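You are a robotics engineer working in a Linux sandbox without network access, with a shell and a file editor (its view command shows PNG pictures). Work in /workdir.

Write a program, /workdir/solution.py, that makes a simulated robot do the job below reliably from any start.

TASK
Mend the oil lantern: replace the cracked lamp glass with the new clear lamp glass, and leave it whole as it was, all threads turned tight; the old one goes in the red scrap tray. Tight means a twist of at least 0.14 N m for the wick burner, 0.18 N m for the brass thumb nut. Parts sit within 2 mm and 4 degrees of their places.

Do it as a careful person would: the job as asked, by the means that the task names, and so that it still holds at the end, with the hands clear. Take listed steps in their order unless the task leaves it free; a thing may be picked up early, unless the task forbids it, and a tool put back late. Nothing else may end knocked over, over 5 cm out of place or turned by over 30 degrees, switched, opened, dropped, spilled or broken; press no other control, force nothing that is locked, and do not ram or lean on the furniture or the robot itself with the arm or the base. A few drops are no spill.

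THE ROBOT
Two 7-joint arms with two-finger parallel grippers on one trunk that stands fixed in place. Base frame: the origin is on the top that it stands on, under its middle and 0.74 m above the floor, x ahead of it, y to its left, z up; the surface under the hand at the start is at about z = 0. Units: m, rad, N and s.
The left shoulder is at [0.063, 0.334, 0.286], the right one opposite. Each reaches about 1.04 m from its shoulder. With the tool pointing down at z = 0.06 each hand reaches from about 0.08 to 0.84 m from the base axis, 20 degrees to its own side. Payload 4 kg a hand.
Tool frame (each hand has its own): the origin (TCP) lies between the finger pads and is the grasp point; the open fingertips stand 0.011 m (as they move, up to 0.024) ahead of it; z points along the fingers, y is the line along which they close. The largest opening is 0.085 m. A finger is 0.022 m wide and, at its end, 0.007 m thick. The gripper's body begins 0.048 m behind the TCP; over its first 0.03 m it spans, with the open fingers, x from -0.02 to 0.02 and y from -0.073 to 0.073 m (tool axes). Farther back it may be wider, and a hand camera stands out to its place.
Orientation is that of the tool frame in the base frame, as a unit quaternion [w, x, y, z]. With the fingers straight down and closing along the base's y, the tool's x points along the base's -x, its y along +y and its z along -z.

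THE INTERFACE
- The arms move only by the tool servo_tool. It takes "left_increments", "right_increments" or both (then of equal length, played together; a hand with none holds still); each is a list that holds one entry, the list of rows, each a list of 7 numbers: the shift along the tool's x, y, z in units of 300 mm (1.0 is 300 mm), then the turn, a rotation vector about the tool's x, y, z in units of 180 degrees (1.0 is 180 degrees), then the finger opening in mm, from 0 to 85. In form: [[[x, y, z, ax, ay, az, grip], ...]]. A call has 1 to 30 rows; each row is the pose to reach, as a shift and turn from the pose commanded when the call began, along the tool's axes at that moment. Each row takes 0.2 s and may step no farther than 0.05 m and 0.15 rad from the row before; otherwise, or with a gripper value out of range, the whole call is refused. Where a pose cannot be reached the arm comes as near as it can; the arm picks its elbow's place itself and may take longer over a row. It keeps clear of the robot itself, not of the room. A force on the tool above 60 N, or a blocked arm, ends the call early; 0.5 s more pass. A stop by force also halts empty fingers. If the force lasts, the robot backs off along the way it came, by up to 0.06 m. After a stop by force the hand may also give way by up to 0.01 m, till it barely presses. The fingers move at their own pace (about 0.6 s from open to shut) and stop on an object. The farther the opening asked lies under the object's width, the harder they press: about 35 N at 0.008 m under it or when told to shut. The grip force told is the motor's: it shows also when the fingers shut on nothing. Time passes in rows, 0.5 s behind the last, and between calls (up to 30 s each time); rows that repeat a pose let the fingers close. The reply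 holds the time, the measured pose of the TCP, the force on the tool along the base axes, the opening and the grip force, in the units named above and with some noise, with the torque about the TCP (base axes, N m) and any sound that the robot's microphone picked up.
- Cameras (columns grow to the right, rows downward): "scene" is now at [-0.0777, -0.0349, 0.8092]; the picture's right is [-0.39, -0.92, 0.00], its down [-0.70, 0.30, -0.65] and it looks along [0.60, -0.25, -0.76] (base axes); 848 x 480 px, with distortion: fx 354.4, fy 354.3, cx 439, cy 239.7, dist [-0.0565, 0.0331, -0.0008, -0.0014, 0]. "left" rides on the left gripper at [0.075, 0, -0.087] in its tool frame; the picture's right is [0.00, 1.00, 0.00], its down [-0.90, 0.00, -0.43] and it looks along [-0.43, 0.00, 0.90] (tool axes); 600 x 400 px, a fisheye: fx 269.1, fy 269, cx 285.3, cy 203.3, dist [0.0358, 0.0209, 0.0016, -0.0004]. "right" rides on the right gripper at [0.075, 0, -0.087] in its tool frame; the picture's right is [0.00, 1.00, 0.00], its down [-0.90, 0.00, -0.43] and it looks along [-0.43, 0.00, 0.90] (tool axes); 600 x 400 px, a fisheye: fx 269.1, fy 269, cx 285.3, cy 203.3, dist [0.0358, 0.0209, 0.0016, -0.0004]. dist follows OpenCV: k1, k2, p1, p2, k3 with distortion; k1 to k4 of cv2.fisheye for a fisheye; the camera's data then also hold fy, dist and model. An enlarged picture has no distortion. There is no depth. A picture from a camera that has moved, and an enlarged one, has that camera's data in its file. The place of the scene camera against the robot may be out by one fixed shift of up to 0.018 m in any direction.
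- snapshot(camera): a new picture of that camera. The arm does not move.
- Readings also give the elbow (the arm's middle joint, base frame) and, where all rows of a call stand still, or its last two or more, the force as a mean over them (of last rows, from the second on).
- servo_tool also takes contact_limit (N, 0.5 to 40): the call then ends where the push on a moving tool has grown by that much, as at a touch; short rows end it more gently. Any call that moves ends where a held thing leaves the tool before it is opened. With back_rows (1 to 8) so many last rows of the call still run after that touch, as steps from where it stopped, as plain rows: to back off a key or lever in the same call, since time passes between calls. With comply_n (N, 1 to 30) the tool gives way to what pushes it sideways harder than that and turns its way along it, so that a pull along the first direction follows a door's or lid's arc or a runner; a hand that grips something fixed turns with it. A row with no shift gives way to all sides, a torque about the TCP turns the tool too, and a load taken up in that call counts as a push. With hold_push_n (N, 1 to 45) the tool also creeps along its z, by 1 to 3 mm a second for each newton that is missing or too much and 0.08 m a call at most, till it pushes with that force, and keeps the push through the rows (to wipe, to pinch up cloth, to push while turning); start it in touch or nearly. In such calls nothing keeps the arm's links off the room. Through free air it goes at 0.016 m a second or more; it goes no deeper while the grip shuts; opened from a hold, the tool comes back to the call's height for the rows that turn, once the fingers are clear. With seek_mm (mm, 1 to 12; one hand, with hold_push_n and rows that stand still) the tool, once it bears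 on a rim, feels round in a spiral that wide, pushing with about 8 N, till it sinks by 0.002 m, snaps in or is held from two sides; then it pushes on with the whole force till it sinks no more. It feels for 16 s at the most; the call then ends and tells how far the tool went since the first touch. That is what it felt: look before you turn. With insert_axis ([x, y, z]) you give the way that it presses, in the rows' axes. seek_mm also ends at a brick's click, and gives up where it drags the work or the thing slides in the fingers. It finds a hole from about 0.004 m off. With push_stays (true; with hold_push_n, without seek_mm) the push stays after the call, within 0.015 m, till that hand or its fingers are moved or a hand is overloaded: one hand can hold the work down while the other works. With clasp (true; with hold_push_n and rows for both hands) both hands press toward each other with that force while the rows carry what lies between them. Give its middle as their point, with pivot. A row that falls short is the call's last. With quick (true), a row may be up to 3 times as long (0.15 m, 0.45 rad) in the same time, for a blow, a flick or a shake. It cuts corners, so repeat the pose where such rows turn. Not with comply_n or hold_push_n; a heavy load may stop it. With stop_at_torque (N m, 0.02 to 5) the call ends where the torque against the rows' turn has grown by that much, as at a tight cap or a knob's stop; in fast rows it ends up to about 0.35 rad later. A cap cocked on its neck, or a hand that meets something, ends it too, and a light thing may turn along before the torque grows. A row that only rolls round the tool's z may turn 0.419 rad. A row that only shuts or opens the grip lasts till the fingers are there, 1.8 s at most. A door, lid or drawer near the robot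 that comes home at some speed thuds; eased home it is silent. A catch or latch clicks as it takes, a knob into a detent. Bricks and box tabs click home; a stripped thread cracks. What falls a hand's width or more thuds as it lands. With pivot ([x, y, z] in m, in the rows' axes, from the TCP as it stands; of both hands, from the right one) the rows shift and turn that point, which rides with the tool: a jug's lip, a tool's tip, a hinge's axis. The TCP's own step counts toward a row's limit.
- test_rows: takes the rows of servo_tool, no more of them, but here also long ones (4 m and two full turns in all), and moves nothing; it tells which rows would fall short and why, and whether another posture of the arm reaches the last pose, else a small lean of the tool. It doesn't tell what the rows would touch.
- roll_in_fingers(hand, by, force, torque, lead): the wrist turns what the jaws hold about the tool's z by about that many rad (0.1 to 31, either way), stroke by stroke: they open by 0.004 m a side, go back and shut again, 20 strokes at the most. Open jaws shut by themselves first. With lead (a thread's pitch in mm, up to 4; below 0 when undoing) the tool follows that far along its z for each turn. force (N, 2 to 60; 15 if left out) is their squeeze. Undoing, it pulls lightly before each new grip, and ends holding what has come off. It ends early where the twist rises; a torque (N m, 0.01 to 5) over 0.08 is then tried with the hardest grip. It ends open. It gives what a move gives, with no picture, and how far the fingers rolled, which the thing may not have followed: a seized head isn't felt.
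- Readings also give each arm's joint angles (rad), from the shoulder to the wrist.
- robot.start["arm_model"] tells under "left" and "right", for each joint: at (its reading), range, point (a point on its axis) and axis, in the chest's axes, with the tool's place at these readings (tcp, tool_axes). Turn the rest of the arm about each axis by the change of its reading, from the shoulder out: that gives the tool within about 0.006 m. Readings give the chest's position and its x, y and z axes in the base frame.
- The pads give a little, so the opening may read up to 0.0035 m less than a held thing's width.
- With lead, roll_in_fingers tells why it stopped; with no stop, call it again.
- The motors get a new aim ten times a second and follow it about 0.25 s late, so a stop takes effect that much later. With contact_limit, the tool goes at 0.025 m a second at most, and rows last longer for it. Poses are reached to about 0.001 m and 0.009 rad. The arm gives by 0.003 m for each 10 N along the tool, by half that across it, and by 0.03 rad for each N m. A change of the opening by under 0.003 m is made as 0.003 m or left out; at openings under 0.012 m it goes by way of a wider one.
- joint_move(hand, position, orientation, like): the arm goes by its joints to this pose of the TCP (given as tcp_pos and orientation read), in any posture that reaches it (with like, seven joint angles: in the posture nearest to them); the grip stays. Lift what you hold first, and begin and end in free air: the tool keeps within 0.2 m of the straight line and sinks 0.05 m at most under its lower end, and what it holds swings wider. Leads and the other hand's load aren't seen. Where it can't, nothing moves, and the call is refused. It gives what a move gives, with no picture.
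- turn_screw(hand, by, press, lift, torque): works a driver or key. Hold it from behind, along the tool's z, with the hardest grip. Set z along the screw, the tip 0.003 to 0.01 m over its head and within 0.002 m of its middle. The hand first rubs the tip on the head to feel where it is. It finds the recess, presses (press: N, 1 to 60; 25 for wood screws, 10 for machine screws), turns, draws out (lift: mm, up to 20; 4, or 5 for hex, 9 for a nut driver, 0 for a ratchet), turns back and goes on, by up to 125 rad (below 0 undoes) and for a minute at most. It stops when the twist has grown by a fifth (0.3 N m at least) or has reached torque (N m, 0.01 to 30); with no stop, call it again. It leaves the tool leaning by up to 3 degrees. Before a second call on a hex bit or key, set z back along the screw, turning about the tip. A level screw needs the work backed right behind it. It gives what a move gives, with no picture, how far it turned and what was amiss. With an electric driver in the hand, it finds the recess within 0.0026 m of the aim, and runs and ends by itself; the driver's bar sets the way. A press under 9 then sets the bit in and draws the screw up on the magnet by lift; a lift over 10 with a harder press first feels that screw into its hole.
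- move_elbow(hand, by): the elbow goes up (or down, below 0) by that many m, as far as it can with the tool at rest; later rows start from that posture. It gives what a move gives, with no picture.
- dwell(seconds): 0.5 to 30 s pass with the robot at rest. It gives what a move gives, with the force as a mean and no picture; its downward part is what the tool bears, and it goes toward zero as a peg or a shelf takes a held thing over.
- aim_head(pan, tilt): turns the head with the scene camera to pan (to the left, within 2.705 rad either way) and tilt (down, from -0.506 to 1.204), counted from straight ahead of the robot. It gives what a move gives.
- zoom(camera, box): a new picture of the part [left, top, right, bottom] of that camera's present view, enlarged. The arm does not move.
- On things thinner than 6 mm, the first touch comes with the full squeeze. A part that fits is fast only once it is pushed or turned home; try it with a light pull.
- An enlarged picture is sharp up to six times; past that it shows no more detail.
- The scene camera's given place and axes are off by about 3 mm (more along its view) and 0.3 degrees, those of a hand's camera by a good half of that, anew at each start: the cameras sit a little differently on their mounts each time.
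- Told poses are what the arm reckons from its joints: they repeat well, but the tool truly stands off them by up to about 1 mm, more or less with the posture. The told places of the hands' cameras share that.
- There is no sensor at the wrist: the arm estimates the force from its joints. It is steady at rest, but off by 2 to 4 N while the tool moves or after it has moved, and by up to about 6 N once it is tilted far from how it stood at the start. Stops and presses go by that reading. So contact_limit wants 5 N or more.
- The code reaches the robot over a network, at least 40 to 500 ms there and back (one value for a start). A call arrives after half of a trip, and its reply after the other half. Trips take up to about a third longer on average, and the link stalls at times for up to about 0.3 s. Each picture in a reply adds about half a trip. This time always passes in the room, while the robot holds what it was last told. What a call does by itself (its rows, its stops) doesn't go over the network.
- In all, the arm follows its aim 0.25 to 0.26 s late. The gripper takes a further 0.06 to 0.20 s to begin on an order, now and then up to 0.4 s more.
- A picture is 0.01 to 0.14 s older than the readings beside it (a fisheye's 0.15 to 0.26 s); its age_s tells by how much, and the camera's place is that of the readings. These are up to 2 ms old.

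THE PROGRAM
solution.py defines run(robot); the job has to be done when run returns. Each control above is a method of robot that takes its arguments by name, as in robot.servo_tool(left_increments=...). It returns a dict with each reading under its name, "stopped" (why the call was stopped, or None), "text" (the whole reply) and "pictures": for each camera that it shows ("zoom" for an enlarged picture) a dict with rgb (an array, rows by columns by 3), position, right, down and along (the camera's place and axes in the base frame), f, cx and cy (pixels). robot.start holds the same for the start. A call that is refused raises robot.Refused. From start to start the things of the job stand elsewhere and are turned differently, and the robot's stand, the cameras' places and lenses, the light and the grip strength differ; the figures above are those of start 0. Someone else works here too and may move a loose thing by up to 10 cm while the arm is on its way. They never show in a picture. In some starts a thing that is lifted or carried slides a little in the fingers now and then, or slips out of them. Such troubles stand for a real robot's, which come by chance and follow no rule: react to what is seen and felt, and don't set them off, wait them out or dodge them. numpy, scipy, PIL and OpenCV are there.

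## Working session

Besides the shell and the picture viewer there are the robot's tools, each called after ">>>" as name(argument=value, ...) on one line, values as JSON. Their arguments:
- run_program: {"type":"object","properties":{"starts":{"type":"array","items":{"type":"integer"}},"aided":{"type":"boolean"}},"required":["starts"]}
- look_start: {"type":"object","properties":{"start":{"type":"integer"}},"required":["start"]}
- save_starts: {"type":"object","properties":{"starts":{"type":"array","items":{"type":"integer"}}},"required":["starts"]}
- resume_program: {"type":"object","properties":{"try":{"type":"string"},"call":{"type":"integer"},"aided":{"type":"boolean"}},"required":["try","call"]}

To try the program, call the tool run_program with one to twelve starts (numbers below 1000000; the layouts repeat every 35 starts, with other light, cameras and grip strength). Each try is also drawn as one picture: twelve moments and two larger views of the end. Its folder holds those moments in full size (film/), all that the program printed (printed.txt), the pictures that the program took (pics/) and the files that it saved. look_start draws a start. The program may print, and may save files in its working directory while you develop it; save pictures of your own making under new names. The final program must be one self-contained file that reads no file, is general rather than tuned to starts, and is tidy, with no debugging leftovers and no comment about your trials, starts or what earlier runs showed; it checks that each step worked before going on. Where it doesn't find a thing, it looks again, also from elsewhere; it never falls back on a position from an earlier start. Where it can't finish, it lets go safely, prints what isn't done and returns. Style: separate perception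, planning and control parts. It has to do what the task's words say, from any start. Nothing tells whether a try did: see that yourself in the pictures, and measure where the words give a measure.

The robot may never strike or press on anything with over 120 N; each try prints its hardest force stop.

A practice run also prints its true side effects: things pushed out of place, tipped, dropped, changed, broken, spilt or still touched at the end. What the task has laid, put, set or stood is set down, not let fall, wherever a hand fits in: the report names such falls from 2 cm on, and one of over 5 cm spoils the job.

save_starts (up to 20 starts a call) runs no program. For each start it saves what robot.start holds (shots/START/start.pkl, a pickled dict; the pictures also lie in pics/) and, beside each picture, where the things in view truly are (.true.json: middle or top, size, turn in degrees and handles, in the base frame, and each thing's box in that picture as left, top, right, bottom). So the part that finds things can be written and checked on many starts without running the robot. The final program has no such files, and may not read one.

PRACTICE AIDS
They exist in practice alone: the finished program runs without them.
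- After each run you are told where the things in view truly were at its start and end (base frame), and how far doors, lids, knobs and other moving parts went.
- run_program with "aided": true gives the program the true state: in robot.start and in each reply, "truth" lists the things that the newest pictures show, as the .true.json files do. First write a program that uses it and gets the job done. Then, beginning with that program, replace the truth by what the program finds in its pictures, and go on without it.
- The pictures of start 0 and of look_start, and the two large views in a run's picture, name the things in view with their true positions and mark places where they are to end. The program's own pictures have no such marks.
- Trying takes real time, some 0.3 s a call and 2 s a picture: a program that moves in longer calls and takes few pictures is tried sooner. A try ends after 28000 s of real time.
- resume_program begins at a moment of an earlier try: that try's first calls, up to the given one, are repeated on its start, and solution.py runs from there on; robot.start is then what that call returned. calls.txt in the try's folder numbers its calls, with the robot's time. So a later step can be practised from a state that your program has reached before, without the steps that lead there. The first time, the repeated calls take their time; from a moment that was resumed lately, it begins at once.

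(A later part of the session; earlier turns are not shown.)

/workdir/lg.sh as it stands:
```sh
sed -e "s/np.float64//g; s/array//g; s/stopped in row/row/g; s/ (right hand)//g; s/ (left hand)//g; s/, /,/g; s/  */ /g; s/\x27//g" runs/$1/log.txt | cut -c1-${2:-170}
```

>>> run_program(starts=[12,14,15,16,18,19,20,21,22,23,24,25], aided=true)

```text
start 12: the program ran to its end; ended at 387 s after 192 calls; force stops 0; side effects: none; picture: runs/016_start12/film.png
truly, at the start (base frame, m): clear lamp glass middle [0.43, -0.112, 0.045], turned -41.0 degrees; lantern hood middle [0.559, -0.262, 0.149], turned 135.0 degrees; brass thumb nut middle [0.593, -0.296, 0.147], turned 135.0 degrees; brass thumb nut middle [0.524, -0.227, 0.147], turned 135.0 degrees; cracked lamp glass middle [0.559, -0.262, 0.081], turned 135.0 degrees; red scrap tray top [0.707, -0.382, 0.004], turned 135.0 degrees; lantern leaflet middle [0.483, -0.477, 0.133], turned 126.0 degrees; notched end panel middle [0.258, 0.039, 0.092], turned 135.0 degrees; notched end panel middle [0.216, -0.004, 0.092], turned 135.0 degrees; clear wide panel middle [0.173, -0.046, 0.092], turned 135.0 degrees; grooved post middle [0.127, 0.103, 0.104], turned 135.0 degrees; clear wide panel middle [0.131, -0.088, 0.092], turned 135.0 degrees
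truly, at the end (base frame, m): clear lamp glass middle [0.43, -0.112, 0.045], turned -41.0 degrees; lantern hood middle [0.564, -0.367, 0.019], turned 171.0 degrees; wick burner middle [0.555, -0.258, 0.052], turned 134.0 degrees; brass thumb nut middle [0.385, -0.181, 0.018], turned -107.0 degrees; brass thumb nut middle [0.557, -0.02, 0.011], turned -178.0 degrees; cracked lamp glass middle [0.555, -0.258, 0.081], turned 134.0 degrees; red scrap tray top [0.709, -0.382, 0.004], turned 135.0 degrees; lantern tank middle [0.555, -0.258, 0.071], turned 134.0 degrees; lantern leaflet middle [0.482, -0.477, 0.133], turned 126.0 degrees; red scrap tray middle [0.709, -0.382, 0.015], turned 135.0 degrees; notched end panel middle [0.258, 0.039, 0.092], turned 135.0 degrees
#102 Trouble: test drop
#119 Trouble: test drop
#132 Trouble: the lantern is not as it was
#137 Trouble: the lantern is not as it was
#142 Trouble: the lantern is not as it was
#151 Trouble: the hood is not in the fingers
#165 Trouble: the lantern is not as it was
#170 Trouble: the lantern is not as it was
#175 Trouble: the lantern is not as it was
#180 Trouble: the lantern is not as it was
#185 Trouble: the lantern is not as it was
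#190 Trouble: the lantern is not as it was
#192 Not done: the cracked glass is not in the scrap tray; the clear glass is not fitted; the h
wall 623

start 14: the program ran to its end; ended at 1070 s after 673 calls; force stops 0; side effects: none; picture: runs/016_start14/film.png
truly, at the start (base frame, m): clear lamp glass middle [0.464, -0.123, 0.045], turned 84.0 degrees; lantern hood middle [0.559, -0.262, 0.149], turned 135.0 degrees; brass thumb nut middle [0.593, -0.296, 0.147], turned 135.0 degrees; brass thumb nut middle [0.524, -0.227, 0.147], turned 135.0 degrees; cracked lamp glass middle [0.559, -0.262, 0.081], turned 135.0 degrees; red scrap tray top [0.707, -0.382, 0.004], turned 135.0 degrees; lantern leaflet middle [0.375, -0.365, 0.133], turned 129.0 degrees; notched end panel middle [0.258, 0.039, 0.092], turned 135.0 degrees; notched end panel middle [0.216, -0.003, 0.092], turned 135.0 degrees; lantern tank middle [0.559, -0.262, 0.071], turned 135.0 degrees; clear wide panel middle [0.173, -0.046, 0.092], turned 135.0 degrees
truly, at the end (base frame, m): clear lamp glass middle [0.559, -0.264, 0.081], turned 16.0 degrees; lantern hood middle [0.558, -0.263, 0.149], turned 135.0 degrees; wick burner middle [0.559, -0.263, 0.052], turned 135.0 degrees; brass thumb nut middle [0.594, -0.298, 0.148], turned 158.0 degrees; brass thumb nut middle [0.686, -0.539, 0.018], turned -145.0 degrees; cracked lamp glass middle [0.704, -0.382, 0.049], turned -158.0 degrees; red scrap tray top [0.707, -0.382, 0.004], turned 135.0 degrees; red scrap tray middle [0.707, -0.382, 0.015], turned 135.0 degrees; lantern tank middle [0.559, -0.263, 0.071], turned 135.0 degrees; notched end panel middle [0.258, 0.039, 0.092], turned 135.0 degrees; lantern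 leaflet middle [0.373, -0.326, 0.133], turned 130.0 degrees
#242 Trouble: test drop
#283 Trouble: the right hand can't get there
#370 Trouble: the right arm was stopped: stopped in row 5 (right hand): the held thing left the
#402 Trouble: the right arm was stopped: stopped in row 3 (right hand): the arm was blocked (up
#435 Trouble: the right arm was stopped: stopped in row 3 (right hand): the arm was blocked (up
#467 Trouble: the right arm was stopped: stopped in row 3 (right hand): the arm was blocked (up
#499 Trouble: the right arm was stopped: stopped in row 3 (right hand): the arm was blocked (up
#532 Trouble: the right arm was stopped: stopped in row 3 (right hand): the arm was blocked (up
#564 Trouble: the right arm was stopped: stopped in row 3 (right hand): the arm was blocked (up
#596 Trouble: the right arm was stopped: stopped in row 3 (right hand): the arm was blocked (up
#629 Trouble: the right hand can't get there
#662 Trouble: the right arm was stopped: stopped in row 3 (right hand): the arm was blocked (up
#673 Not done: the thumb nuts are not both tight; the lantern has not passed its last check.
wall 1805

start 15: the program ran to its end; ended at 556 s after 260 calls; force stops 0; side effects: none; picture: runs/016_start15/film.png
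truly, at the start (base frame, m): clear lamp glass middle [0.469, -0.154, 0.045], turned -66.0 degrees; lantern hood middle [0.559, -0.262, 0.149], turned 135.0 degrees; brass thumb nut middle [0.593, -0.296, 0.147], turned 135.0 degrees; brass thumb nut middle [0.524, -0.227, 0.147], turned 135.0 degrees; cracked lamp glass middle [0.559, -0.262, 0.081], turned 135.0 degrees; red scrap tray top [0.707, -0.382, 0.004], turned 135.0 degrees; lantern leaflet middle [0.373, -0.364, 0.133], turned 135.0 degrees; notched end panel middle [0.258, 0.039, 0.092], turned 135.0 degrees; lantern tank middle [0.559, -0.262, 0.071], turned 135.0 degrees; notched end panel middle [0.216, -0.003, 0.092], turned 135.0 degrees; clear wide panel middle [0.173, -0.046, 0.092], turned 135.0 degrees
truly, at the end (base frame, m): clear lamp glass middle [0.469, -0.154, 0.045], turned -66.0 degrees; lantern hood middle [0.56, -0.263, 0.149], turned 135.0 degrees; brass thumb nut middle [0.594, -0.297, 0.153], turned -34.0 degrees; brass thumb nut middle [0.391, -0.13, 0.018], turned -144.0 degrees; cracked lamp glass middle [0.559, -0.262, 0.081], turned 135.0 degrees; red scrap tray top [0.707, -0.382, 0.004], turned 135.0 degrees; lantern tank middle [0.559, -0.262, 0.071], turned 135.0 degrees; lantern leaflet middle [0.373, -0.364, 0.133], turned 135.0 degrees; red scrap tray middle [0.707, -0.382, 0.015], turned 135.0 degrees; notched end panel middle [0.258, 0.039, 0.092], turned 135.0 degrees
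#58 Trouble: test drop
#131 Trouble: the fingers met something
#148 Trouble: the fingers met something
#162 Trouble: the fingers met something
#176 Trouble: the fingers met something
#187 Trouble: the fingers met something
#198 Trouble: the fingers met something
#210 Trouble: the fingers met something
#223 Trouble: the fingers met something
#234 Trouble: the fingers met something
#243 Trouble: the fingers met something
#257 Trouble: the fingers met something
#260 Not done: the cracked glass is not in the scrap tray; the clear glass is not fitted; the w
wall 807

start 16: the program ran to its end; ended at 402 s after 210 calls; force stops 0; side effects: none; picture: runs/016_start16/film.png
truly, at the start (base frame, m): clear lamp glass middle [0.391, -0.115, 0.045], turned 11.0 degrees; lantern hood middle [0.559, -0.262, 0.149], turned 135.0 degrees; brass thumb nut middle [0.593, -0.296, 0.147], turned 135.0 degrees; brass thumb nut middle [0.524, -0.227, 0.147], turned 135.0 degrees; cracked lamp glass middle [0.559, -0.262, 0.081], turned 135.0 degrees; red scrap tray top [0.707, -0.382, 0.004], turned 135.0 degrees; lantern leaflet middle [0.414, -0.426, 0.133], turned 136.0 degrees; lantern tank middle [0.559, -0.262, 0.071], turned 135.0 degrees; notched end panel middle [0.258, 0.039, 0.092], turned 135.0 degrees; red scrap tray middle [0.707, -0.382, 0.015], turned 135.0 degrees; notched end panel middle [0.216, -0.003, 0.092], turned 135.0 degrees; clear wide panel middle [0.173, -0.046, 0.092], turned 135.0 degrees
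truly, at the end (base frame, m): clear lamp glass middle [0.391, -0.115, 0.045], turned 11.0 degrees; lantern hood middle [0.558, -0.262, 0.149], turned 136.0 degrees; brass thumb nut middle [0.593, -0.297, 0.153], turned -17.0 degrees; brass thumb nut middle [0.431, -0.187, 0.018], turned -56.0 degrees; cracked lamp glass middle [0.558, -0.263, 0.081], turned 136.0 degrees; red scrap tray top [0.707, -0.382, 0.004], turned 135.0 degrees; lantern tank middle [0.558, -0.263, 0.071], turned 136.0 degrees; lantern leaflet middle [0.414, -0.426, 0.133], turned 136.0 degrees; red scrap tray middle [0.707, -0.382, 0.015], turned 135.0 degrees; notched end panel middle [0.258, 0.039, 0.092], turned 135.0 degrees; notched end panel middle [0.216, -0.003, 0.092], turned 135.0 degrees
#58 Trouble: test drop
#74 Trouble: the thumb nut has been moved
#129 Trouble: the thumb nut has been moved
#138 Trouble: the thumb nut has been moved
#143 Trouble: the thumb nut has been moved
#150 Trouble: the thumb nut has been moved
#155 Trouble: the thumb nut has been moved
#164 Trouble: the thumb nut has been moved
#169 Trouble: the thumb nut has been moved
#188 Trouble: the fingers met something
#198 Trouble: the fingers met something
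#207 Trouble: the fingers met something
#210 Not done: the cracked glass is not in the scrap tray; the clear glass is not fitted; the w
wall 641

start 18: the program ran to its end; ended at 888 s after 442 calls; force stops 0; side effects: ln glass old was dropped, not set down; ln nut0 was dropped, not set down; ln nut1 was dropped, not set down; picture: runs/016_start18/film.png
truly, at the start (base frame, m): clear lamp glass middle [0.629, -0.157, 0.045], turned -114.0 degrees; lantern hood middle [0.559, -0.262, 0.149], turned 135.0 degrees; brass thumb nut middle [0.593, -0.296, 0.147], turned 135.0 degrees; brass thumb nut middle [0.524, -0.227, 0.147], turned 135.0 degrees; cracked lamp glass middle [0.559, -0.262, 0.081], turned 135.0 degrees; red scrap tray top [0.707, -0.382, 0.004], turned 135.0 degrees; lantern leaflet middle [0.36, -0.485, 0.133], turned 129.0 degrees; notched end panel middle [0.258, 0.039, 0.092], turned 135.0 degrees; notched end panel middle [0.216, -0.003, 0.092], turned 135.0 degrees; lantern tank middle [0.559, -0.262, 0.071], turned 135.0 degrees; clear wide panel middle [0.173, -0.046, 0.092], turned 135.0 degrees
truly, at the end (base frame, m): clear lamp glass middle [0.558, -0.261, 0.081], turned 179.0 degrees; lantern hood middle [0.559, -0.262, 0.149], turned -46.0 degrees; wick burner middle [0.558, -0.262, 0.052], turned 134.0 degrees; brass thumb nut middle [0.377, -0.128, 0.011], turned 69.0 degrees; brass thumb nut middle [0.532, -0.191, 0.018], turned -6.0 degrees; cracked lamp glass middle [0.409, -0.32, 0.026], turned -87.0 degrees; red scrap tray top [0.707, -0.382, 0.004], turned 135.0 degrees; lantern tank middle [0.558, -0.262, 0.071], turned 134.0 degrees; notched end panel middle [0.258, 0.039, 0.092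], turned 135.0 degrees; notched end panel middle [0.216, -0.003, 0.092], turned 135.0 degrees; clear wide panel middle [0.173, -0.046, 0.092], turned 135.0 degrees; clear wide panel middle [0.131, -0.088, 0.092], turned 135.0 degrees; lantern leaflet middle [0.36, -0.485, 0.133], turned 129.0 degrees; red scrap tray middle [0.707, -0.382, 0.015], turned 135.0 degrees
#88 Trouble: test drop
#142 Trouble: test drop
#178 Trouble: test drop
#198 Trouble: the cracked glass is not in the fingers
#216 Trouble: the cracked glass is not in the fingers
#234 Trouble: the cracked glass is not in the fingers
#252 Trouble: the cracked glass is not in the fingers
#276 Trouble: the right arm was stopped: stopped in row 3 (right hand): the held thing left the
#344 Trouble: test drop
#392 Trouble: the thumb nut is not in the fingers
#433 Trouble: the right hand can't get there
#437 Trouble: the left arm was stopped: stopped in row 2 (right hand): the held thing left the 
#442 Not done: the thumb nuts are not both tight; the lantern has not passed its last check.
wall 1058

start 19: the program ran to its end; ended at 732 s after 449 calls; force stops 0; side effects: none; picture: runs/016_start19/film.png
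truly, at the start (base frame, m): clear lamp glass middle [0.443, -0.202, 0.045], turned 130.0 degrees; lantern hood middle [0.559, -0.262, 0.149], turned 135.0 degrees; brass thumb nut middle [0.593, -0.296, 0.147], turned 135.0 degrees; brass thumb nut middle [0.524, -0.227, 0.147], turned 135.0 degrees; cracked lamp glass middle [0.559, -0.262, 0.081], turned 135.0 degrees; red scrap tray top [0.707, -0.382, 0.004], turned 135.0 degrees; lantern leaflet middle [0.349, -0.376, 0.133], turned 130.0 degrees; lantern tank middle [0.559, -0.262, 0.071], turned 135.0 degrees; notched end panel middle [0.258, 0.039, 0.092], turned 135.0 degrees; notched end panel middle [0.216, -0.003, 0.092], turned 135.0 degrees; clear wide panel middle [0.173, -0.046, 0.092], turned 135.0 degrees
truly, at the end (base frame, m): clear lamp glass middle [0.558, -0.262, 0.081], turned 63.0 degrees; lantern hood middle [0.558, -0.262, 0.149], turned -45.0 degrees; wick burner middle [0.559, -0.263, 0.052], turned 135.0 degrees; brass thumb nut middle [0.629, -0.614, 0.011], turned 125.0 degrees; brass thumb nut middle [0.424, -0.115, 0.018], turned -79.0 degrees; cracked lamp glass middle [0.705, -0.379, 0.049], turned -158.0 degrees; red scrap tray top [0.707, -0.382, 0.004], turned 135.0 degrees; red scrap tray middle [0.707, -0.382, 0.015], turned 135.0 degrees; notched end panel middle [0.258, 0.039, 0.092], turned 135.0 degrees; lantern leaflet middle [0.349, -0.376, 0.133], turned 130.0 degrees; notched end panel middle [0.216, -0.003, 0.092], turned 135.0 degrees
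#60 Trouble: test drop
#119 Trouble: the thumb nut has been moved
#148 Trouble: test drop
#258 Trouble: there is no room to grip the thumb nut
#281 Trouble: there is no room to grip the thumb nut
#304 Trouble: there is no room to grip the thumb nut
#327 Trouble: there is no room to grip the thumb nut
#350 Trouble: there is no room to grip the thumb nut
#373 Trouble: there is no room to grip the thumb nut
#396 Trouble: there is no room to grip the thumb nut
#419 Trouble: there is no room to grip the thumb nut
#442 Trouble: there is no room to grip the thumb nut
#449 Not done: the thumb nuts are not both tight; the lantern has not passed its last check.
wall 1010

start 20: the program ran to its end; ended at 785 s after 434 calls; force stops 0; side effects: none; picture: runs/016_start20/film.png
truly, at the start (base frame, m): clear lamp glass middle [0.449, -0.098, 0.045], turned -107.0 degrees; lantern hood middle [0.559, -0.262, 0.149], turned 135.0 degrees; brass thumb nut middle [0.593, -0.296, 0.147], turned 135.0 degrees; brass thumb nut middle [0.524, -0.227, 0.147], turned 135.0 degrees; cracked lamp glass middle [0.559, -0.262, 0.081], turned 135.0 degrees; red scrap tray top [0.707, -0.382, 0.004], turned 135.0 degrees; lantern leaflet middle [0.43, -0.469, 0.133], turned 119.0 degrees; notched end panel middle [0.258, 0.039, 0.092], turned 135.0 degrees; notched end panel middle [0.216, -0.003, 0.092], turned 135.0 degrees; clear wide panel middle [0.173, -0.046, 0.092], turned 135.0 degrees; clear wide panel middle [0.131, -0.088, 0.092], turned 135.0 degrees; lantern tank middle [0.559, -0.262, 0.071], turned 135.0 degrees; grooved post middle [0.127, 0.103, 0.104], turned 135.0 degrees
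truly, at the end (base frame, m): clear lamp glass middle [0.557, -0.26, 0.081], turned -176.0 degrees; lantern hood middle [0.558, -0.261, 0.149], turned 133.0 degrees; wick burner middle [0.558, -0.261, 0.052], turned 133.0 degrees; brass thumb nut middle [0.591, -0.297, 0.147], turned 68.0 degrees; brass thumb nut middle [0.524, -0.225, 0.147], turned -170.0 degrees; cracked lamp glass middle [0.706, -0.381, 0.049], turned -158.0 degrees; red scrap tray top [0.707, -0.382, 0.004], turned 135.0 degrees; lantern tank middle [0.558, -0.261, 0.071], turned 133.0 degrees; lantern leaflet middle [0.43, -0.469, 0.133], turned 119.0 degrees; notched end panel middle [0.258, 0.039, 0.092], turned 135.0 degrees; red scrap tray middle [0.707, -0.382, 0.015], turned 135.0 degrees
#434 Done: the lantern is mended, and the cracked glass is in the scrap tray.
wall 1554

start 21: the program ran to its end; ended at 822 s after 466 calls; force stops 2, the hardest at 71 N; side effects: none; picture: runs/016_start21/film.png
truly, at the start (base frame, m): clear lamp glass middle [0.474, -0.099, 0.045], turned 125.0 degrees; lantern hood middle [0.559, -0.262, 0.149], turned 135.0 degrees; brass thumb nut middle [0.593, -0.296, 0.147], turned 135.0 degrees; brass thumb nut middle [0.524, -0.227, 0.147], turned 135.0 degrees; cracked lamp glass middle [0.559, -0.262, 0.081], turned 135.0 degrees; red scrap tray top [0.707, -0.382, 0.004], turned 135.0 degrees; lantern leaflet middle [0.453, -0.523, 0.133], turned 142.0 degrees; lantern tank middle [0.559, -0.262, 0.071], turned 135.0 degrees; notched end panel middle [0.258, 0.039, 0.092], turned 135.0 degrees; notched end panel middle [0.216, -0.003, 0.092], turned 135.0 degrees; red scrap tray middle [0.707, -0.382, 0.015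], turned 135.0 degrees; clear wide panel middle [0.173, -0.046, 0.092], turned 135.0 degrees
truly, at the end (base frame, m): clear lamp glass middle [0.561, -0.264, 0.081], turned 60.0 degrees; lantern hood middle [0.561, -0.265, 0.149], turned 138.0 degrees; wick burner middle [0.56, -0.265, 0.052], turned 137.0 degrees; brass thumb nut middle [0.597, -0.298, 0.148], turned 86.0 degrees; brass thumb nut middle [0.361, -0.262, 0.011], turned -44.0 degrees; cracked lamp glass middle [0.707, -0.38, 0.049], turned -158.0 degrees; red scrap tray top [0.707, -0.382, 0.004], turned 135.0 degrees; lantern tank middle [0.56, -0.265, 0.071], turned 137.0 degrees; lantern leaflet middle [0.453, -0.523, 0.133], turned 142.0 degrees; clear wide panel middle [0.173, -0.046, 0.092], turned 135.0 degrees; clear wide panel middle [0.131, -0.088, 0.092], turned 135.0 degrees; notched end panel middle [0.216, -0.003, 0.092], turned 135.0 degrees; notched end panel middle [0.258, 0.039, 0.092], turned 135.0 degrees
#104 Trouble: test drop
#164 Trouble: the thumb nut is not in the fingers
#224 Trouble: the hood is not where it was
#319 Trouble: the thumb nut is not in the fingers
#357 Trouble: the right arm was stopped: stopped in row 3 (right hand): the arm was blocked (fo
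#371 Trouble: the right arm was stopped: stopped in row 5 (right hand): the arm was blocked (fo
#381 Trouble: the right arm was stopped: stopped in row 5 (right hand): the arm was blocked (fo
#392 Trouble: the right arm was stopped: stopped in row 6 (right hand): the arm was blocked (fo
#402 Trouble: the right arm was stopped: stopped in row 6 (right hand): the arm was blocked (fo
#405 Trouble: the thumb nut is not in the fingers
#427 Trouble: the right arm was stopped: stopped in row 6 (right hand): the force on the tool p
#458 Trouble: the right arm was stopped: stopped in row 2 (right hand): the force on the tool p
#466 Not done: the thumb nuts are not both tight; the lantern has not passed its last check.
wall 1265

start 22: the program ran to its end; ended at 922 s after 497 calls; force stops 0; side effects: none; picture: runs/016_start22/film.png
truly, at the start (base frame, m): clear lamp glass middle [0.499, -0.1, 0.045], turned -144.0 degrees; lantern hood middle [0.559, -0.262, 0.149], turned 135.0 degrees; brass thumb nut middle [0.593, -0.296, 0.147], turned 135.0 degrees; brass thumb nut middle [0.524, -0.227, 0.147], turned 135.0 degrees; cracked lamp glass middle [0.559, -0.262, 0.081], turned 135.0 degrees; red scrap tray top [0.707, -0.382, 0.004], turned 135.0 degrees; lantern leaflet middle [0.354, -0.365, 0.133], turned 133.0 degrees; notched end panel middle [0.258, 0.039, 0.092], turned 135.0 degrees; notched end panel middle [0.216, -0.003, 0.092], turned 135.0 degrees; clear wide panel middle [0.173, -0.046, 0.092], turned 135.0 degrees; grooved post middle [0.127, 0.103, 0.104], turned 135.0 degrees
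truly, at the end (base frame, m): clear lamp glass middle [0.558, -0.262, 0.081], turned -164.0 degrees; lantern hood middle [0.559, -0.262, 0.149], turned 134.0 degrees; wick burner middle [0.558, -0.262, 0.052], turned 134.0 degrees; brass thumb nut middle [0.593, -0.297, 0.147], turned 42.0 degrees; brass thumb nut middle [0.524, -0.227, 0.147], turned 99.0 degrees; cracked lamp glass middle [0.707, -0.379, 0.049], turned -158.0 degrees; red scrap tray top [0.707, -0.382, 0.004], turned 135.0 degrees; lantern leaflet middle [0.354, -0.365, 0.133], turned 133.0 degrees; lantern tank middle [0.558, -0.262, 0.071], turned 134.0 degrees; notched end panel middle [0.258, 0.039, 0.092], turned 135.0 degrees; red scrap tray middle [0.707, -0.382, 0.015], turned 135.0 degrees; notched end panel middle [0.216, -0.003, 0.092], turned 135.0 degrees
#183 Trouble: the clear glass is not in the fingers
#251 Trouble: test drop
#497 Done: the lantern is mended, and the cracked glass is in the scrap tray.
wall 1704

start 23: the program ran to its end; ended at 438 s after 237 calls; force stops 0; side effects: none; picture: runs/016_start23/film.png
truly, at the start (base frame, m): clear lamp glass middle [0.541, -0.138, 0.045], turned -74.0 degrees; lantern hood middle [0.594, -0.297, 0.149], turned 135.0 degrees; brass thumb nut middle [0.629, -0.332, 0.147], turned 135.0 degrees; brass thumb nut middle [0.559, -0.262, 0.147], turned 135.0 degrees; cracked lamp glass middle [0.594, -0.297, 0.081], turned 135.0 degrees; red scrap tray top [0.742, -0.417, 0.004], turned 135.0 degrees; lantern leaflet middle [0.39, -0.466, 0.133], turned 146.0 degrees; notched end panel middle [0.293, 0.004, 0.092], turned 135.0 degrees; notched end panel middle [0.251, -0.039, 0.092], turned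 135.0 degrees; clear wide panel middle [0.209, -0.081, 0.092], turned 135.0 degrees; lantern tank middle [0.594, -0.297, 0.071], turned 135.0 degrees; grooved post middle [0.162, 0.067, 0.104], turned 135.0 degrees
truly, at the end (base frame, m): clear lamp glass middle [0.541, -0.138, 0.045], turned -74.0 degrees; lantern hood middle [0.596, -0.299, 0.149], turned 136.0 degrees; brass thumb nut middle [0.441, -0.249, 0.018], turned -127.0 degrees; brass thumb nut middle [0.475, -0.191, 0.018], turned -98.0 degrees; cracked lamp glass middle [0.595, -0.299, 0.081], turned 136.0 degrees; red scrap tray top [0.742, -0.417, 0.004], turned 135.0 degrees; lantern tank middle [0.595, -0.299, 0.071], turned 136.0 degrees; red scrap tray middle [0.742, -0.417, 0.015], turned 135.0 degrees; notched end panel middle [0.293, 0.004, 0.092], turned 135.0 degrees; lantern leaflet middle [0.39, -0.466, 0.133], turned 146.0 degrees; notched end panel middle [0.251, -0.039, 0.092], turned 135.0 degrees
#122 Trouble: test drop
#136 Trouble: the right hand can't get there
#146 Trouble: the right hand can't get there
#156 Trouble: the right hand can't get there
#166 Trouble: the right hand can't get there
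#176 Trouble: the right hand can't get there
#186 Trouble: the right hand can't get there
#196 Trouble: the right hand can't get there
#206 Trouble: the right hand can't get there
#216 Trouble: the right hand can't get there
#226 Trouble: the right hand can't get there
#236 Trouble: the right hand can't get there
#237 Not done: the cracked glass is not in the scrap tray; the clear glass is not fitted; the h
wall 663

start 24: the program ran to its end; ended at 627 s after 358 calls; force stops 0; side effects: ln glass old was dropped, not set down; picture: runs/016_start24/film.png
truly, at the start (base frame, m): clear lamp glass middle [0.421, -0.21, 0.045], turned -124.0 degrees; lantern hood middle [0.559, -0.262, 0.149], turned 135.0 degrees; brass thumb nut middle [0.593, -0.296, 0.147], turned 135.0 degrees; brass thumb nut middle [0.524, -0.227, 0.147], turned 135.0 degrees; cracked lamp glass middle [0.559, -0.262, 0.081], turned 135.0 degrees; red scrap tray top [0.707, -0.382, 0.004], turned 135.0 degrees; lantern leaflet middle [0.321, -0.34, 0.133], turned 131.0 degrees; notched end panel middle [0.258, 0.039, 0.092], turned 135.0 degrees; notched end panel middle [0.216, -0.003, 0.092], turned 135.0 degrees; clear wide panel middle [0.173, -0.046, 0.092], turned 135.0 degrees; grooved post middle [0.127, 0.103, 0.104], turned 135.0 degrees
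truly, at the end (base frame, m): clear lamp glass middle [0.557, -0.263, 0.081], turned 169.0 degrees; lantern hood middle [0.557, -0.262, 0.149], turned 135.0 degrees; wick burner middle [0.558, -0.263, 0.052], turned 135.0 degrees; brass thumb nut middle [0.516, -0.106, 0.018], turned 154.0 degrees; brass thumb nut middle [0.604, -0.44, 0.018], turned -124.0 degrees; cracked lamp glass middle [0.677, -0.359, 0.049], turned -170.0 degrees; red scrap tray top [0.707, -0.382, 0.004], turned 135.0 degrees; lantern tank middle [0.558, -0.263, 0.071], turned 135.0 degrees; notched end panel middle [0.258, 0.039, 0.092], turned 135.0 degrees; lantern leaflet middle [0.322, -0.339, 0.133], turned 131.0 degrees; notched end panel middle [0.216, -0.003, 0.092], turned 135.0 degrees; clear wide panel middle [0.173, -0.046, 0.092], turned 135.0 degrees; red scrap tray middle [0.707, -0.382, 0.015], turned 135.0 degrees; clear wide panel middle [0.131, -0.088, 0.092], turned 135.0 degrees
#57 Trouble: test drop
#129 Trouble: the hood does not come free
#145 Trouble: the fingers met something
#180 Trouble: test drop
#190 Trouble: the thumb nut has been moved
#228 Trouble: the thumb nut has been moved
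#271 Trouble: test drop
#311 Trouble: the right hand can't get there
#330 Trouble: the thumb nut is not in the fingers
#337 Trouble: the right hand can't get there
#344 Trouble: the right hand can't get there
#351 Trouble: the right hand can't get there
#358 Not done: the thumb nuts are not both tight; the lantern has not passed its last check.
wall 862

start 25: the program ran to its end; ended at 443 s after 235 calls; force stops 0; side effects: none; picture: runs/016_start25/film.png
truly, at the start (base frame, m): clear lamp glass middle [0.432, -0.088, 0.045], turned -120.0 degrees; lantern hood middle [0.594, -0.297, 0.149], turned 135.0 degrees; brass thumb nut middle [0.629, -0.332, 0.147], turned 135.0 degrees; brass thumb nut middle [0.559, -0.262, 0.147], turned 135.0 degrees; cracked lamp glass middle [0.594, -0.297, 0.081], turned 135.0 degrees; red scrap tray top [0.742, -0.417, 0.004], turned 135.0 degrees; notched end panel middle [0.293, 0.004, 0.092], turned 135.0 degrees; lantern leaflet middle [0.38, -0.478, 0.133], turned 120.0 degrees; notched end panel middle [0.251, -0.039, 0.092], turned 135.0 degrees; lantern tank middle [0.594, -0.297, 0.071], turned 135.0 degrees; clear wide panel middle [0.166, -0.124, 0.092], turned 135.0 degrees; clear wide panel middle [0.209, -0.081, 0.092], turned 135.0 degrees
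truly, at the end (base frame, m): clear lamp glass middle [0.432, -0.088, 0.045], turned -120.0 degrees; lantern hood middle [0.595, -0.3, 0.149], turned 136.0 degrees; brass thumb nut middle [0.63, -0.333, 0.153], turned -17.0 degrees; brass thumb nut middle [0.559, -0.183, 0.013], turned 119.0 degrees; cracked lamp glass middle [0.595, -0.299, 0.081], turned 136.0 degrees; red scrap tray top [0.742, -0.417, 0.004], turned 135.0 degrees; lantern tank middle [0.595, -0.299, 0.071], turned 136.0 degrees; red scrap tray middle [0.742, -0.417, 0.015], turned 135.0 degrees; lantern leaflet middle [0.38, -0.478, 0.133], turned 120.0 degrees; notched end panel middle [0.293, 0.004, 0.092], turned 135.0 degrees; notched end panel middle [0.251, -0.039, 0.092], turned 135.0 degrees
#56 Trouble: test drop
#114 Trouble: test drop
#129 Trouble: the fingers met something
#140 Trouble: the fingers met something
#152 Trouble: the fingers met something
#163 Trouble: the fingers met something
#175 Trouble: the fingers met something
#186 Trouble: the fingers met something
#197 Trouble: the fingers met something
#208 Trouble: the right hand can't get there
#219 Trouble: the fingers met something
#232 Trouble: the fingers met something
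#235 Not done: the cracked glass is not in the scrap tray; the clear glass is not fitted; the w
wall 679
```

```bash
cd /workdir && cat > tl.sh <<'E'
# tl.sh run from to [width]
sh lg.sh $1 ${4:-210} | awk -v a=$2 -v b=$3 '{ if (match($0,/#[0-9]+/)) n=substr($0,RSTART+1,RLENGTH-1)+0; if (n>=a && n<=b) print }' | grep -v " screw " | sed -e 's/; the commanded pose is now the measured one//; s/ | \[\]//; s/brass thumb nu/nut/g; s/thumb nut/nut/g; s/ lamp g//; s/lantern hood/hood/; s/lantern tank/tank/; s/scrap tray [^;]*; //'
E
sh tl.sh 016_start12 100 156 300; echo; sh tl.sh 016_start15 56 149 300
```

```text
 #102 t278 DROP nut rise [ 523.7 -228.2 223.2]
Trouble: test drop
 #109 t289 survey nut [ 384. -180.] t0/0 err 1.5; nut [158. -97.] t77/0 err 242.1; clear glass [ 429. -112.] t0/0 err 1.0
 #109 t289 truth clearla [ 430. -112. 45.] t0 y-41.0; hood [ 559. -262. 149.] t0 y136.0; nut [ 385. -181. 18.] t0 y-107.0; nut [ 524. -228. 153.] t0 y-26.0; cracked lamp g [ 559. -262. 81.] t0 y135.0; tank [ 559. -262. 71.] t0 y135.0
#109 t289 == take off hood
 #111 t291 lantern [ 558. -263.] 135.4 true [0.559,-0.262] 135.0 0
#116 t298 == set aside hood
 #119 t301 DROP hood rise [ 558.4 -262.4 256.6]
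Trouble: test drop
 #130 t318 survey nut [ 384. -181.] t0/0 err 0.8; nut [159. -98.] t77/0 err 241.2; clear glass [ 430. -112.] t0/0 err 0.5
 #130 t318 truth clearla [ 430. -112. 45.] t0 y-41.0; hood [ 564. -367. 19.] t120 y171.0; nut [ 385. -181. 18.] t0 y-107.0; nut [557. -20. 11.] t77 y-178.0; cracked lamp g [ 555. -258. 81.] t0 y134.0; tank [ 555. -258. 71.] t0 y134.0
#130 t318 == take off hood
Trouble: the lantern is not as it was
 #135 t324 survey nut [ 384. -180.] t0/0 err 1.6; nut [159. -99.] t77/0 err 240.8; clear glass [ 429. -112.] t0/0 err 0.9
 #135 t324 truth clearla [ 430. -112. 45.] t0 y-41.0; hood [ 564. -367. 19.] t120 y171.0; nut [ 385. -181. 18.] t0 y-107.0; nut [557. -20. 11.] t77 y-178.0; cracked lamp g [ 555. -258. 81.] t0 y134.0; tank [ 555. -258. 71.] t0 y134.0
#135 t324 == take off hood
Trouble: the lantern is not as it was
 #140 t328 survey nut [ 384. -180.] t0/0 err 1.4; nut [159. -98.] t77/0 err 241.1; clear glass [ 429. -112.] t0/0 err 0.6
 #140 t328 truth clearla [ 430. -112. 45.] t0 y-41.0; hood [ 564. -367. 19.] t120 y171.0; nut [ 385. -181. 18.] t0 y-107.0; nut [557. -20. 11.] t77 y-178.0; cracked lamp g [ 555. -258. 81.] t0 y134.0; tank [ 555. -258. 71.] t0 y134.0
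#140 t328 == take off hood
Trouble: the lantern is not as it was
 #145 t332 survey nut [ 384. -180.] t0/0 err 1.4; nut [157. -98.] t77/0 err 242.4; clear glass [ 429. -112.] t0/0 err 0.7
 #145 t332 truth clearla [ 430. -112. 45.] t0 y-41.0; hood [ 564. -367. 19.] t120 y171.0; nut [ 385. -181. 18.] t0 y-107.0; nut [557. -20. 11.] t77 y-178.0; cracked lamp g [ 555. -258. 81.] t0 y134.0; tank [ 555. -258. 71.] t0 y134.0
#145 t332 == take off hood
 #147 t334 lantern [ 554.6 -258.2] 141.1 true [0.555,-0.258] 134.0 0
Trouble: the hood is not in the fingers

 #58 t179 DROP nut rise [ 593.2 -296.5 241.2]
Trouble: test drop
 #69 t198 survey nut [240. 64.] t77/0 err 406.5; clear glass [ 468. -154.] t0/0 err 1.4
 #69 t198 truth clearla [ 469. -154. 45.] t0 y-66.0; hood [ 558. -261. 149.] t0 y135.0; nut [ 594. -297. 153.] t0 y-32.0; nut [ 524. -227. 147.] t0 y135.0; cracked lamp g [ 559. -262. 81.] t0 y135.0; tank [ 559. -262. 71.] t0 y135.0
#69 t198 == unscrew nut
 #73 t204 survey nut [ 614. -397.] t0/0 err 102.1; clear glass [ 468. -154.] t0/0 err 1.5
 #80 t216 left z58.6 contact
 #81 t218 pressed [ 591.7 -213.8 58.3] [-3.3,3.0,18.9]
 #83 t220 lantern [ 558.6 -262.4] 134.9 true [0.559,-0.262] 135.0 0
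 #86 t225 right z188.9 contact
 #86 t225 top 188.9 lift 0.00 counted 0.00
#114 t328 == set aside nut
 #120 t337 inhand nut [ 0.4 0.1 17.7] sw -0.1 y12 F 34.3 true [ 0.3 0.2 16.3] 0 36.0
 #122 t342 right z34.4 contact
#124 t345 == take off hood
 #127 t349 lantern [ 558.6 -262.6] 135.1 true [0.559,-0.262] 135.0 0
 #131 t355 right z184.7 contact
Trouble: the fingers met something
 #143 t376 survey nut [ 157. -101.] t77/0 err 235.8; nut [ 390. -129.] t0/0 err 1.2; clear glass [ 467. -154.] t0/0 err 1.9
 #143 t376 truth clearla [ 469. -154. 45.] t0 y-66.0; hood [ 559. -262. 149.] t0 y135.0; nut [ 594. -297. 153.] t0 y-32.0; nut [ 391. -130. 18.] t0 y-144.0; cracked lamp g [ 559. -262. 81.] t0 y135.0; tank [ 559. -262. 71.] t0 y135.0
#143 t376 == take off hood
 #145 t379 lantern [ 558.7 -263.3] 134.5 true [0.559,-0.262] 135.0 0
 #148 t384 right z185.2 contact
Trouble: the fingers met something
```

```bash
cd /workdir && sed -i 's/s\/scrap tray \[^;\]\*; \/\/.$/s\/scrap tray [^;]*; \/\/; s\/clearla\/new\/; s\/cracked lamp g\/old\/; s\/\\. \/ \/g; s\/\\.\\]\/]\/g; s\/\\.0;\/;\/g; s\/tank \\[[^;]*$\/\/'"'"'/' tl.sh && cat tl.sh | tail -1; sh tl.sh 016_start14 236 290 260; sh tl.sh 016_start14 355 404 260; echo; sh tl.sh 016_start22 170 200 260;  sh tl.sh 016_start22 248 275 260
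```

```text
sh lg.sh $1 ${4:-210} | awk -v a=$2 -v b=$3 '{ if (match($0,/#[0-9]+/)) n=substr($0,RSTART+1,RLENGTH-1)+0; if (n>=a && n<=b) print }' | grep -v " screw " | sed -e 's/; the commanded pose is now the measured one//; s/ | \[\]//; s/brass thumb nu/nut/g; s/thumb nut/nut/g; s/ lamp g//; s/lantern hood/hood/; s/lantern tank/tank/; s/scrap tray [^;]*; //; s/clearla/new/; s/cracked lamp g/old/; s/\. / /g; s/\.\]/]/g; s/\.0;/;/g; s/tank \[[^;]*$//'
 #239 t469 inhand nut [-0.6 0 17.5] sw -0.1 y13 F 35.2 true [ 0.4 -0.8 16.7] 1 31.0
 #241 t472 right z232.5 | [heard: thud]
 #242 t474 DROP nut carry [ 435.3 -166.5 232.7]
Trouble: test drop
 #249 t484 survey nut [480 -76] t77/77 err 0.3; nut [ 646 -488] t0/0 err 3.7
 #249 t484 truth new [ 559 -263 81] t0 y16; hood [ 558 -263 149] t0 y136; nut [480 -76 11] t77 y-10; nut [ 649 -485 18] t0 y-149; old [ 704 -382 49] t0 y-158; 
#249 t484 == put on nut
 #251 t486 survey nut [480 -75] t77/77 err 0.8; nut [ 646 -487] t0/0 err 3.3
 #258 t495 left z57.8 contact
 #259 t497 pressed [ 595.4 -215.5 57.5] [-3.7,6.7,18.6]
 #274 t515 inhand nut [ 7.7 0 31 ] sw 41.7 y88 F 34.7 true [ 8.9 0.6 27.4] 77 170.0
#274 t515 == set aside nut
 #279 t522 right z129.4 | [right hand out of reach,approached as far as the arm can: row 4 (row 4: the arm would meet the other arm; short by 0.033 m and 0.0 rad),the right wrist leant on something,up to 5 N]
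 #280 t523 right z130.1 | [right hand out of reach,approached as far as the arm can: row 1 (row 1: the arm would meet the other arm; short by 0.033 m and 0.0 rad)]
 #281 t524 right z130.0 | [right hand out of reach,approached as far as the arm can: row 1 (row 1: the arm would meet the other arm; short by 0.034 m and 0.0 rad)]
 #282 t524 right z130.0 | [right hand out of reach,approached as far as the arm can: row 1 (row 1: the arm would meet the other arm; short by 0.034 m and 0.0 rad)]
 #283 t526 right z130.0 | [right hand out of reach,approached as far as the arm can: row 1 (row 1: the arm would meet the other arm; short by 0.034 m and 0.0 rad)]
Trouble: the right hand cant get there
 #355 t670 lantern [ 557.7 -264.2] 135.6 true [0.559,-0.263] 135.0 0
 #358 t675 right z189.6 contact
 #358 t675 top 189.6 lift 0.50 counted 0.60
#358 t675 == put on nut
 #369 t686 inhand nut [ 0.2 0 16.1] sw -0.3 y148 F 34.9 true [ 1.2 -0.9 16.5] 1 31.0
 #370 t688 right z205.5 row 5: the held thing left the tool
Trouble: the right arm was stopped: row 5: the held thing left the tool
 #378 t700 survey nut [ 683 -542] t180/180 err 4.7
 #378 t700 truth new [ 559 -263 81] t0 y16; hood [ 558 -263 149] t0 y136; nut [ 593 -297 148] t0 y158; nut [ 686 -539 18] t180 y-145; old [ 704 -382 49] t0 y-158; 
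#378 t700 == put on nut
 #380 t702 survey nut [ 684 -542] t180/180 err 3.9
 #387 t711 left z57.8 contact
 #388 t713 pressed [ 591.6 -215.1 57.6] [-6.2,6.5,19.3]
 #393 t718 right z94.3 | [right hand would fall short: row 1,2 (row 1: joint 4 at its end (1 is at the shoulder); short by 0.006 m and 0.07 rad; no clear posture reaches the last pose from here; it does with the tool turned
 #394 t718 right z94.3 | [right hand would fall short: row 2,3 (row 2: joint 4 at its end (1 is at the shoulder); short by 0.004 m and 0.052 rad; no clear posture reaches the last pose from here; it does with the tool turne
 #395 t718 right z94.3 | [right hand would fall short: row 2,3 (row 2: joint 4 at its end (1 is at the shoulder); short by 0.015 m and 0.175 rad; no clear posture reaches the last pose from here)]
 #396 t718 right z94.3 | [right hand would fall short: row 2,3 (row 2: joint 4 at its end (1 is at the shoulder); short by 0.023 m and 0.332 rad; no clear posture reaches the last pose from here)]
 #399 t725 right z216.9 | [right hand out of reach,approached as far as the arm can: row 4 (row 4: joint 4,6 at its end (1 is at the shoulder); short by 0.003 m and 0.07 rad)]
 #400 t726 right z215.5 | [right hand out of reach,approached as far as the arm can: row 2 (row 2: joint 4,6 at its end (1 is at the shoulder); short by 0.004 m and 0.14 rad)]
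 #402 t730 right z201.9 row 3: the arm was blocked (upper arm on something outside); the commanded pose is now | [the right upper arm leant on something,up to 65 N,hardest press of base,trunk or arm so far: 73 N,stops so far: 1]
Trouble: the right arm was stopped: row 3: the arm was blocked (upper arm on something outside)
 #403 t731 right z204.2 | [the right upper arm leant on something,up to 24 N,hardest press of base,trunk or arm so far: 73 N,stops so far: 1]
 #404 t733 right z219.9 | [the right upper arm leant on something,up to 21 N,hardest press of base,trunk or arm so far: 73 N,stops so far: 1]

 #187 t404 survey nut [ 418 -175] t0/0 err 2; nut [415 -99] t0/0 err 2; hood [ 628 -499] t0/0 err 2.6; clear glass [ 491 -181] t0/0 err 2.9
 #187 t404 truth new [ 494 -182 45] t0 y-141; hood [ 630 -501 29] t0 y112; nut [ 420 -175 18] t0 y-105; nut [ 417 -100 18] t0 y-128; old [ 707 -379 49] t0 y-158; 
#187 t404 == put on clear glass
 #198 t417 inhand clear glass [ 0.4 0.1 36.8] sw 0.1 y140 F 25.0 true [ 1.1 0.6 37 ] 0 39.0
 #249 t480 inhand nut [-0.5 0 16.8] sw 0.2 y51 F 37.9 true [-0.6 0.9 16.8] 1 75.0
 #250 t481 right z139.6 | [heard: thud]
 #251 t483 DROP nut rise [ 420.3 -175 139.7]
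Trouble: test drop
 #259 t496 survey nut [ 436 -166] t77/77 err 4.1; nut [ 415 -100] t0/0 err 1.6
 #259 t496 truth new [ 559 -261 81] t0 y-163; hood [ 559 -262 149] t0 y135; nut [ 440 -166 11] t77 y-77; nut [ 417 -100 18] t0 y-128; old [ 707 -379 49] t0 y-158; 
#259 t496 == put on nut
 #261 t498 survey nut [ 436 -166] t77/77 err 4.4; nut [415 -99] t0/0 err 2.4
 #274 t514 inhand nut [-8.3 0 26.1] sw -41.4 y21 F 38.8 true [-7.7 0.5 25.3] 77 103.0
```

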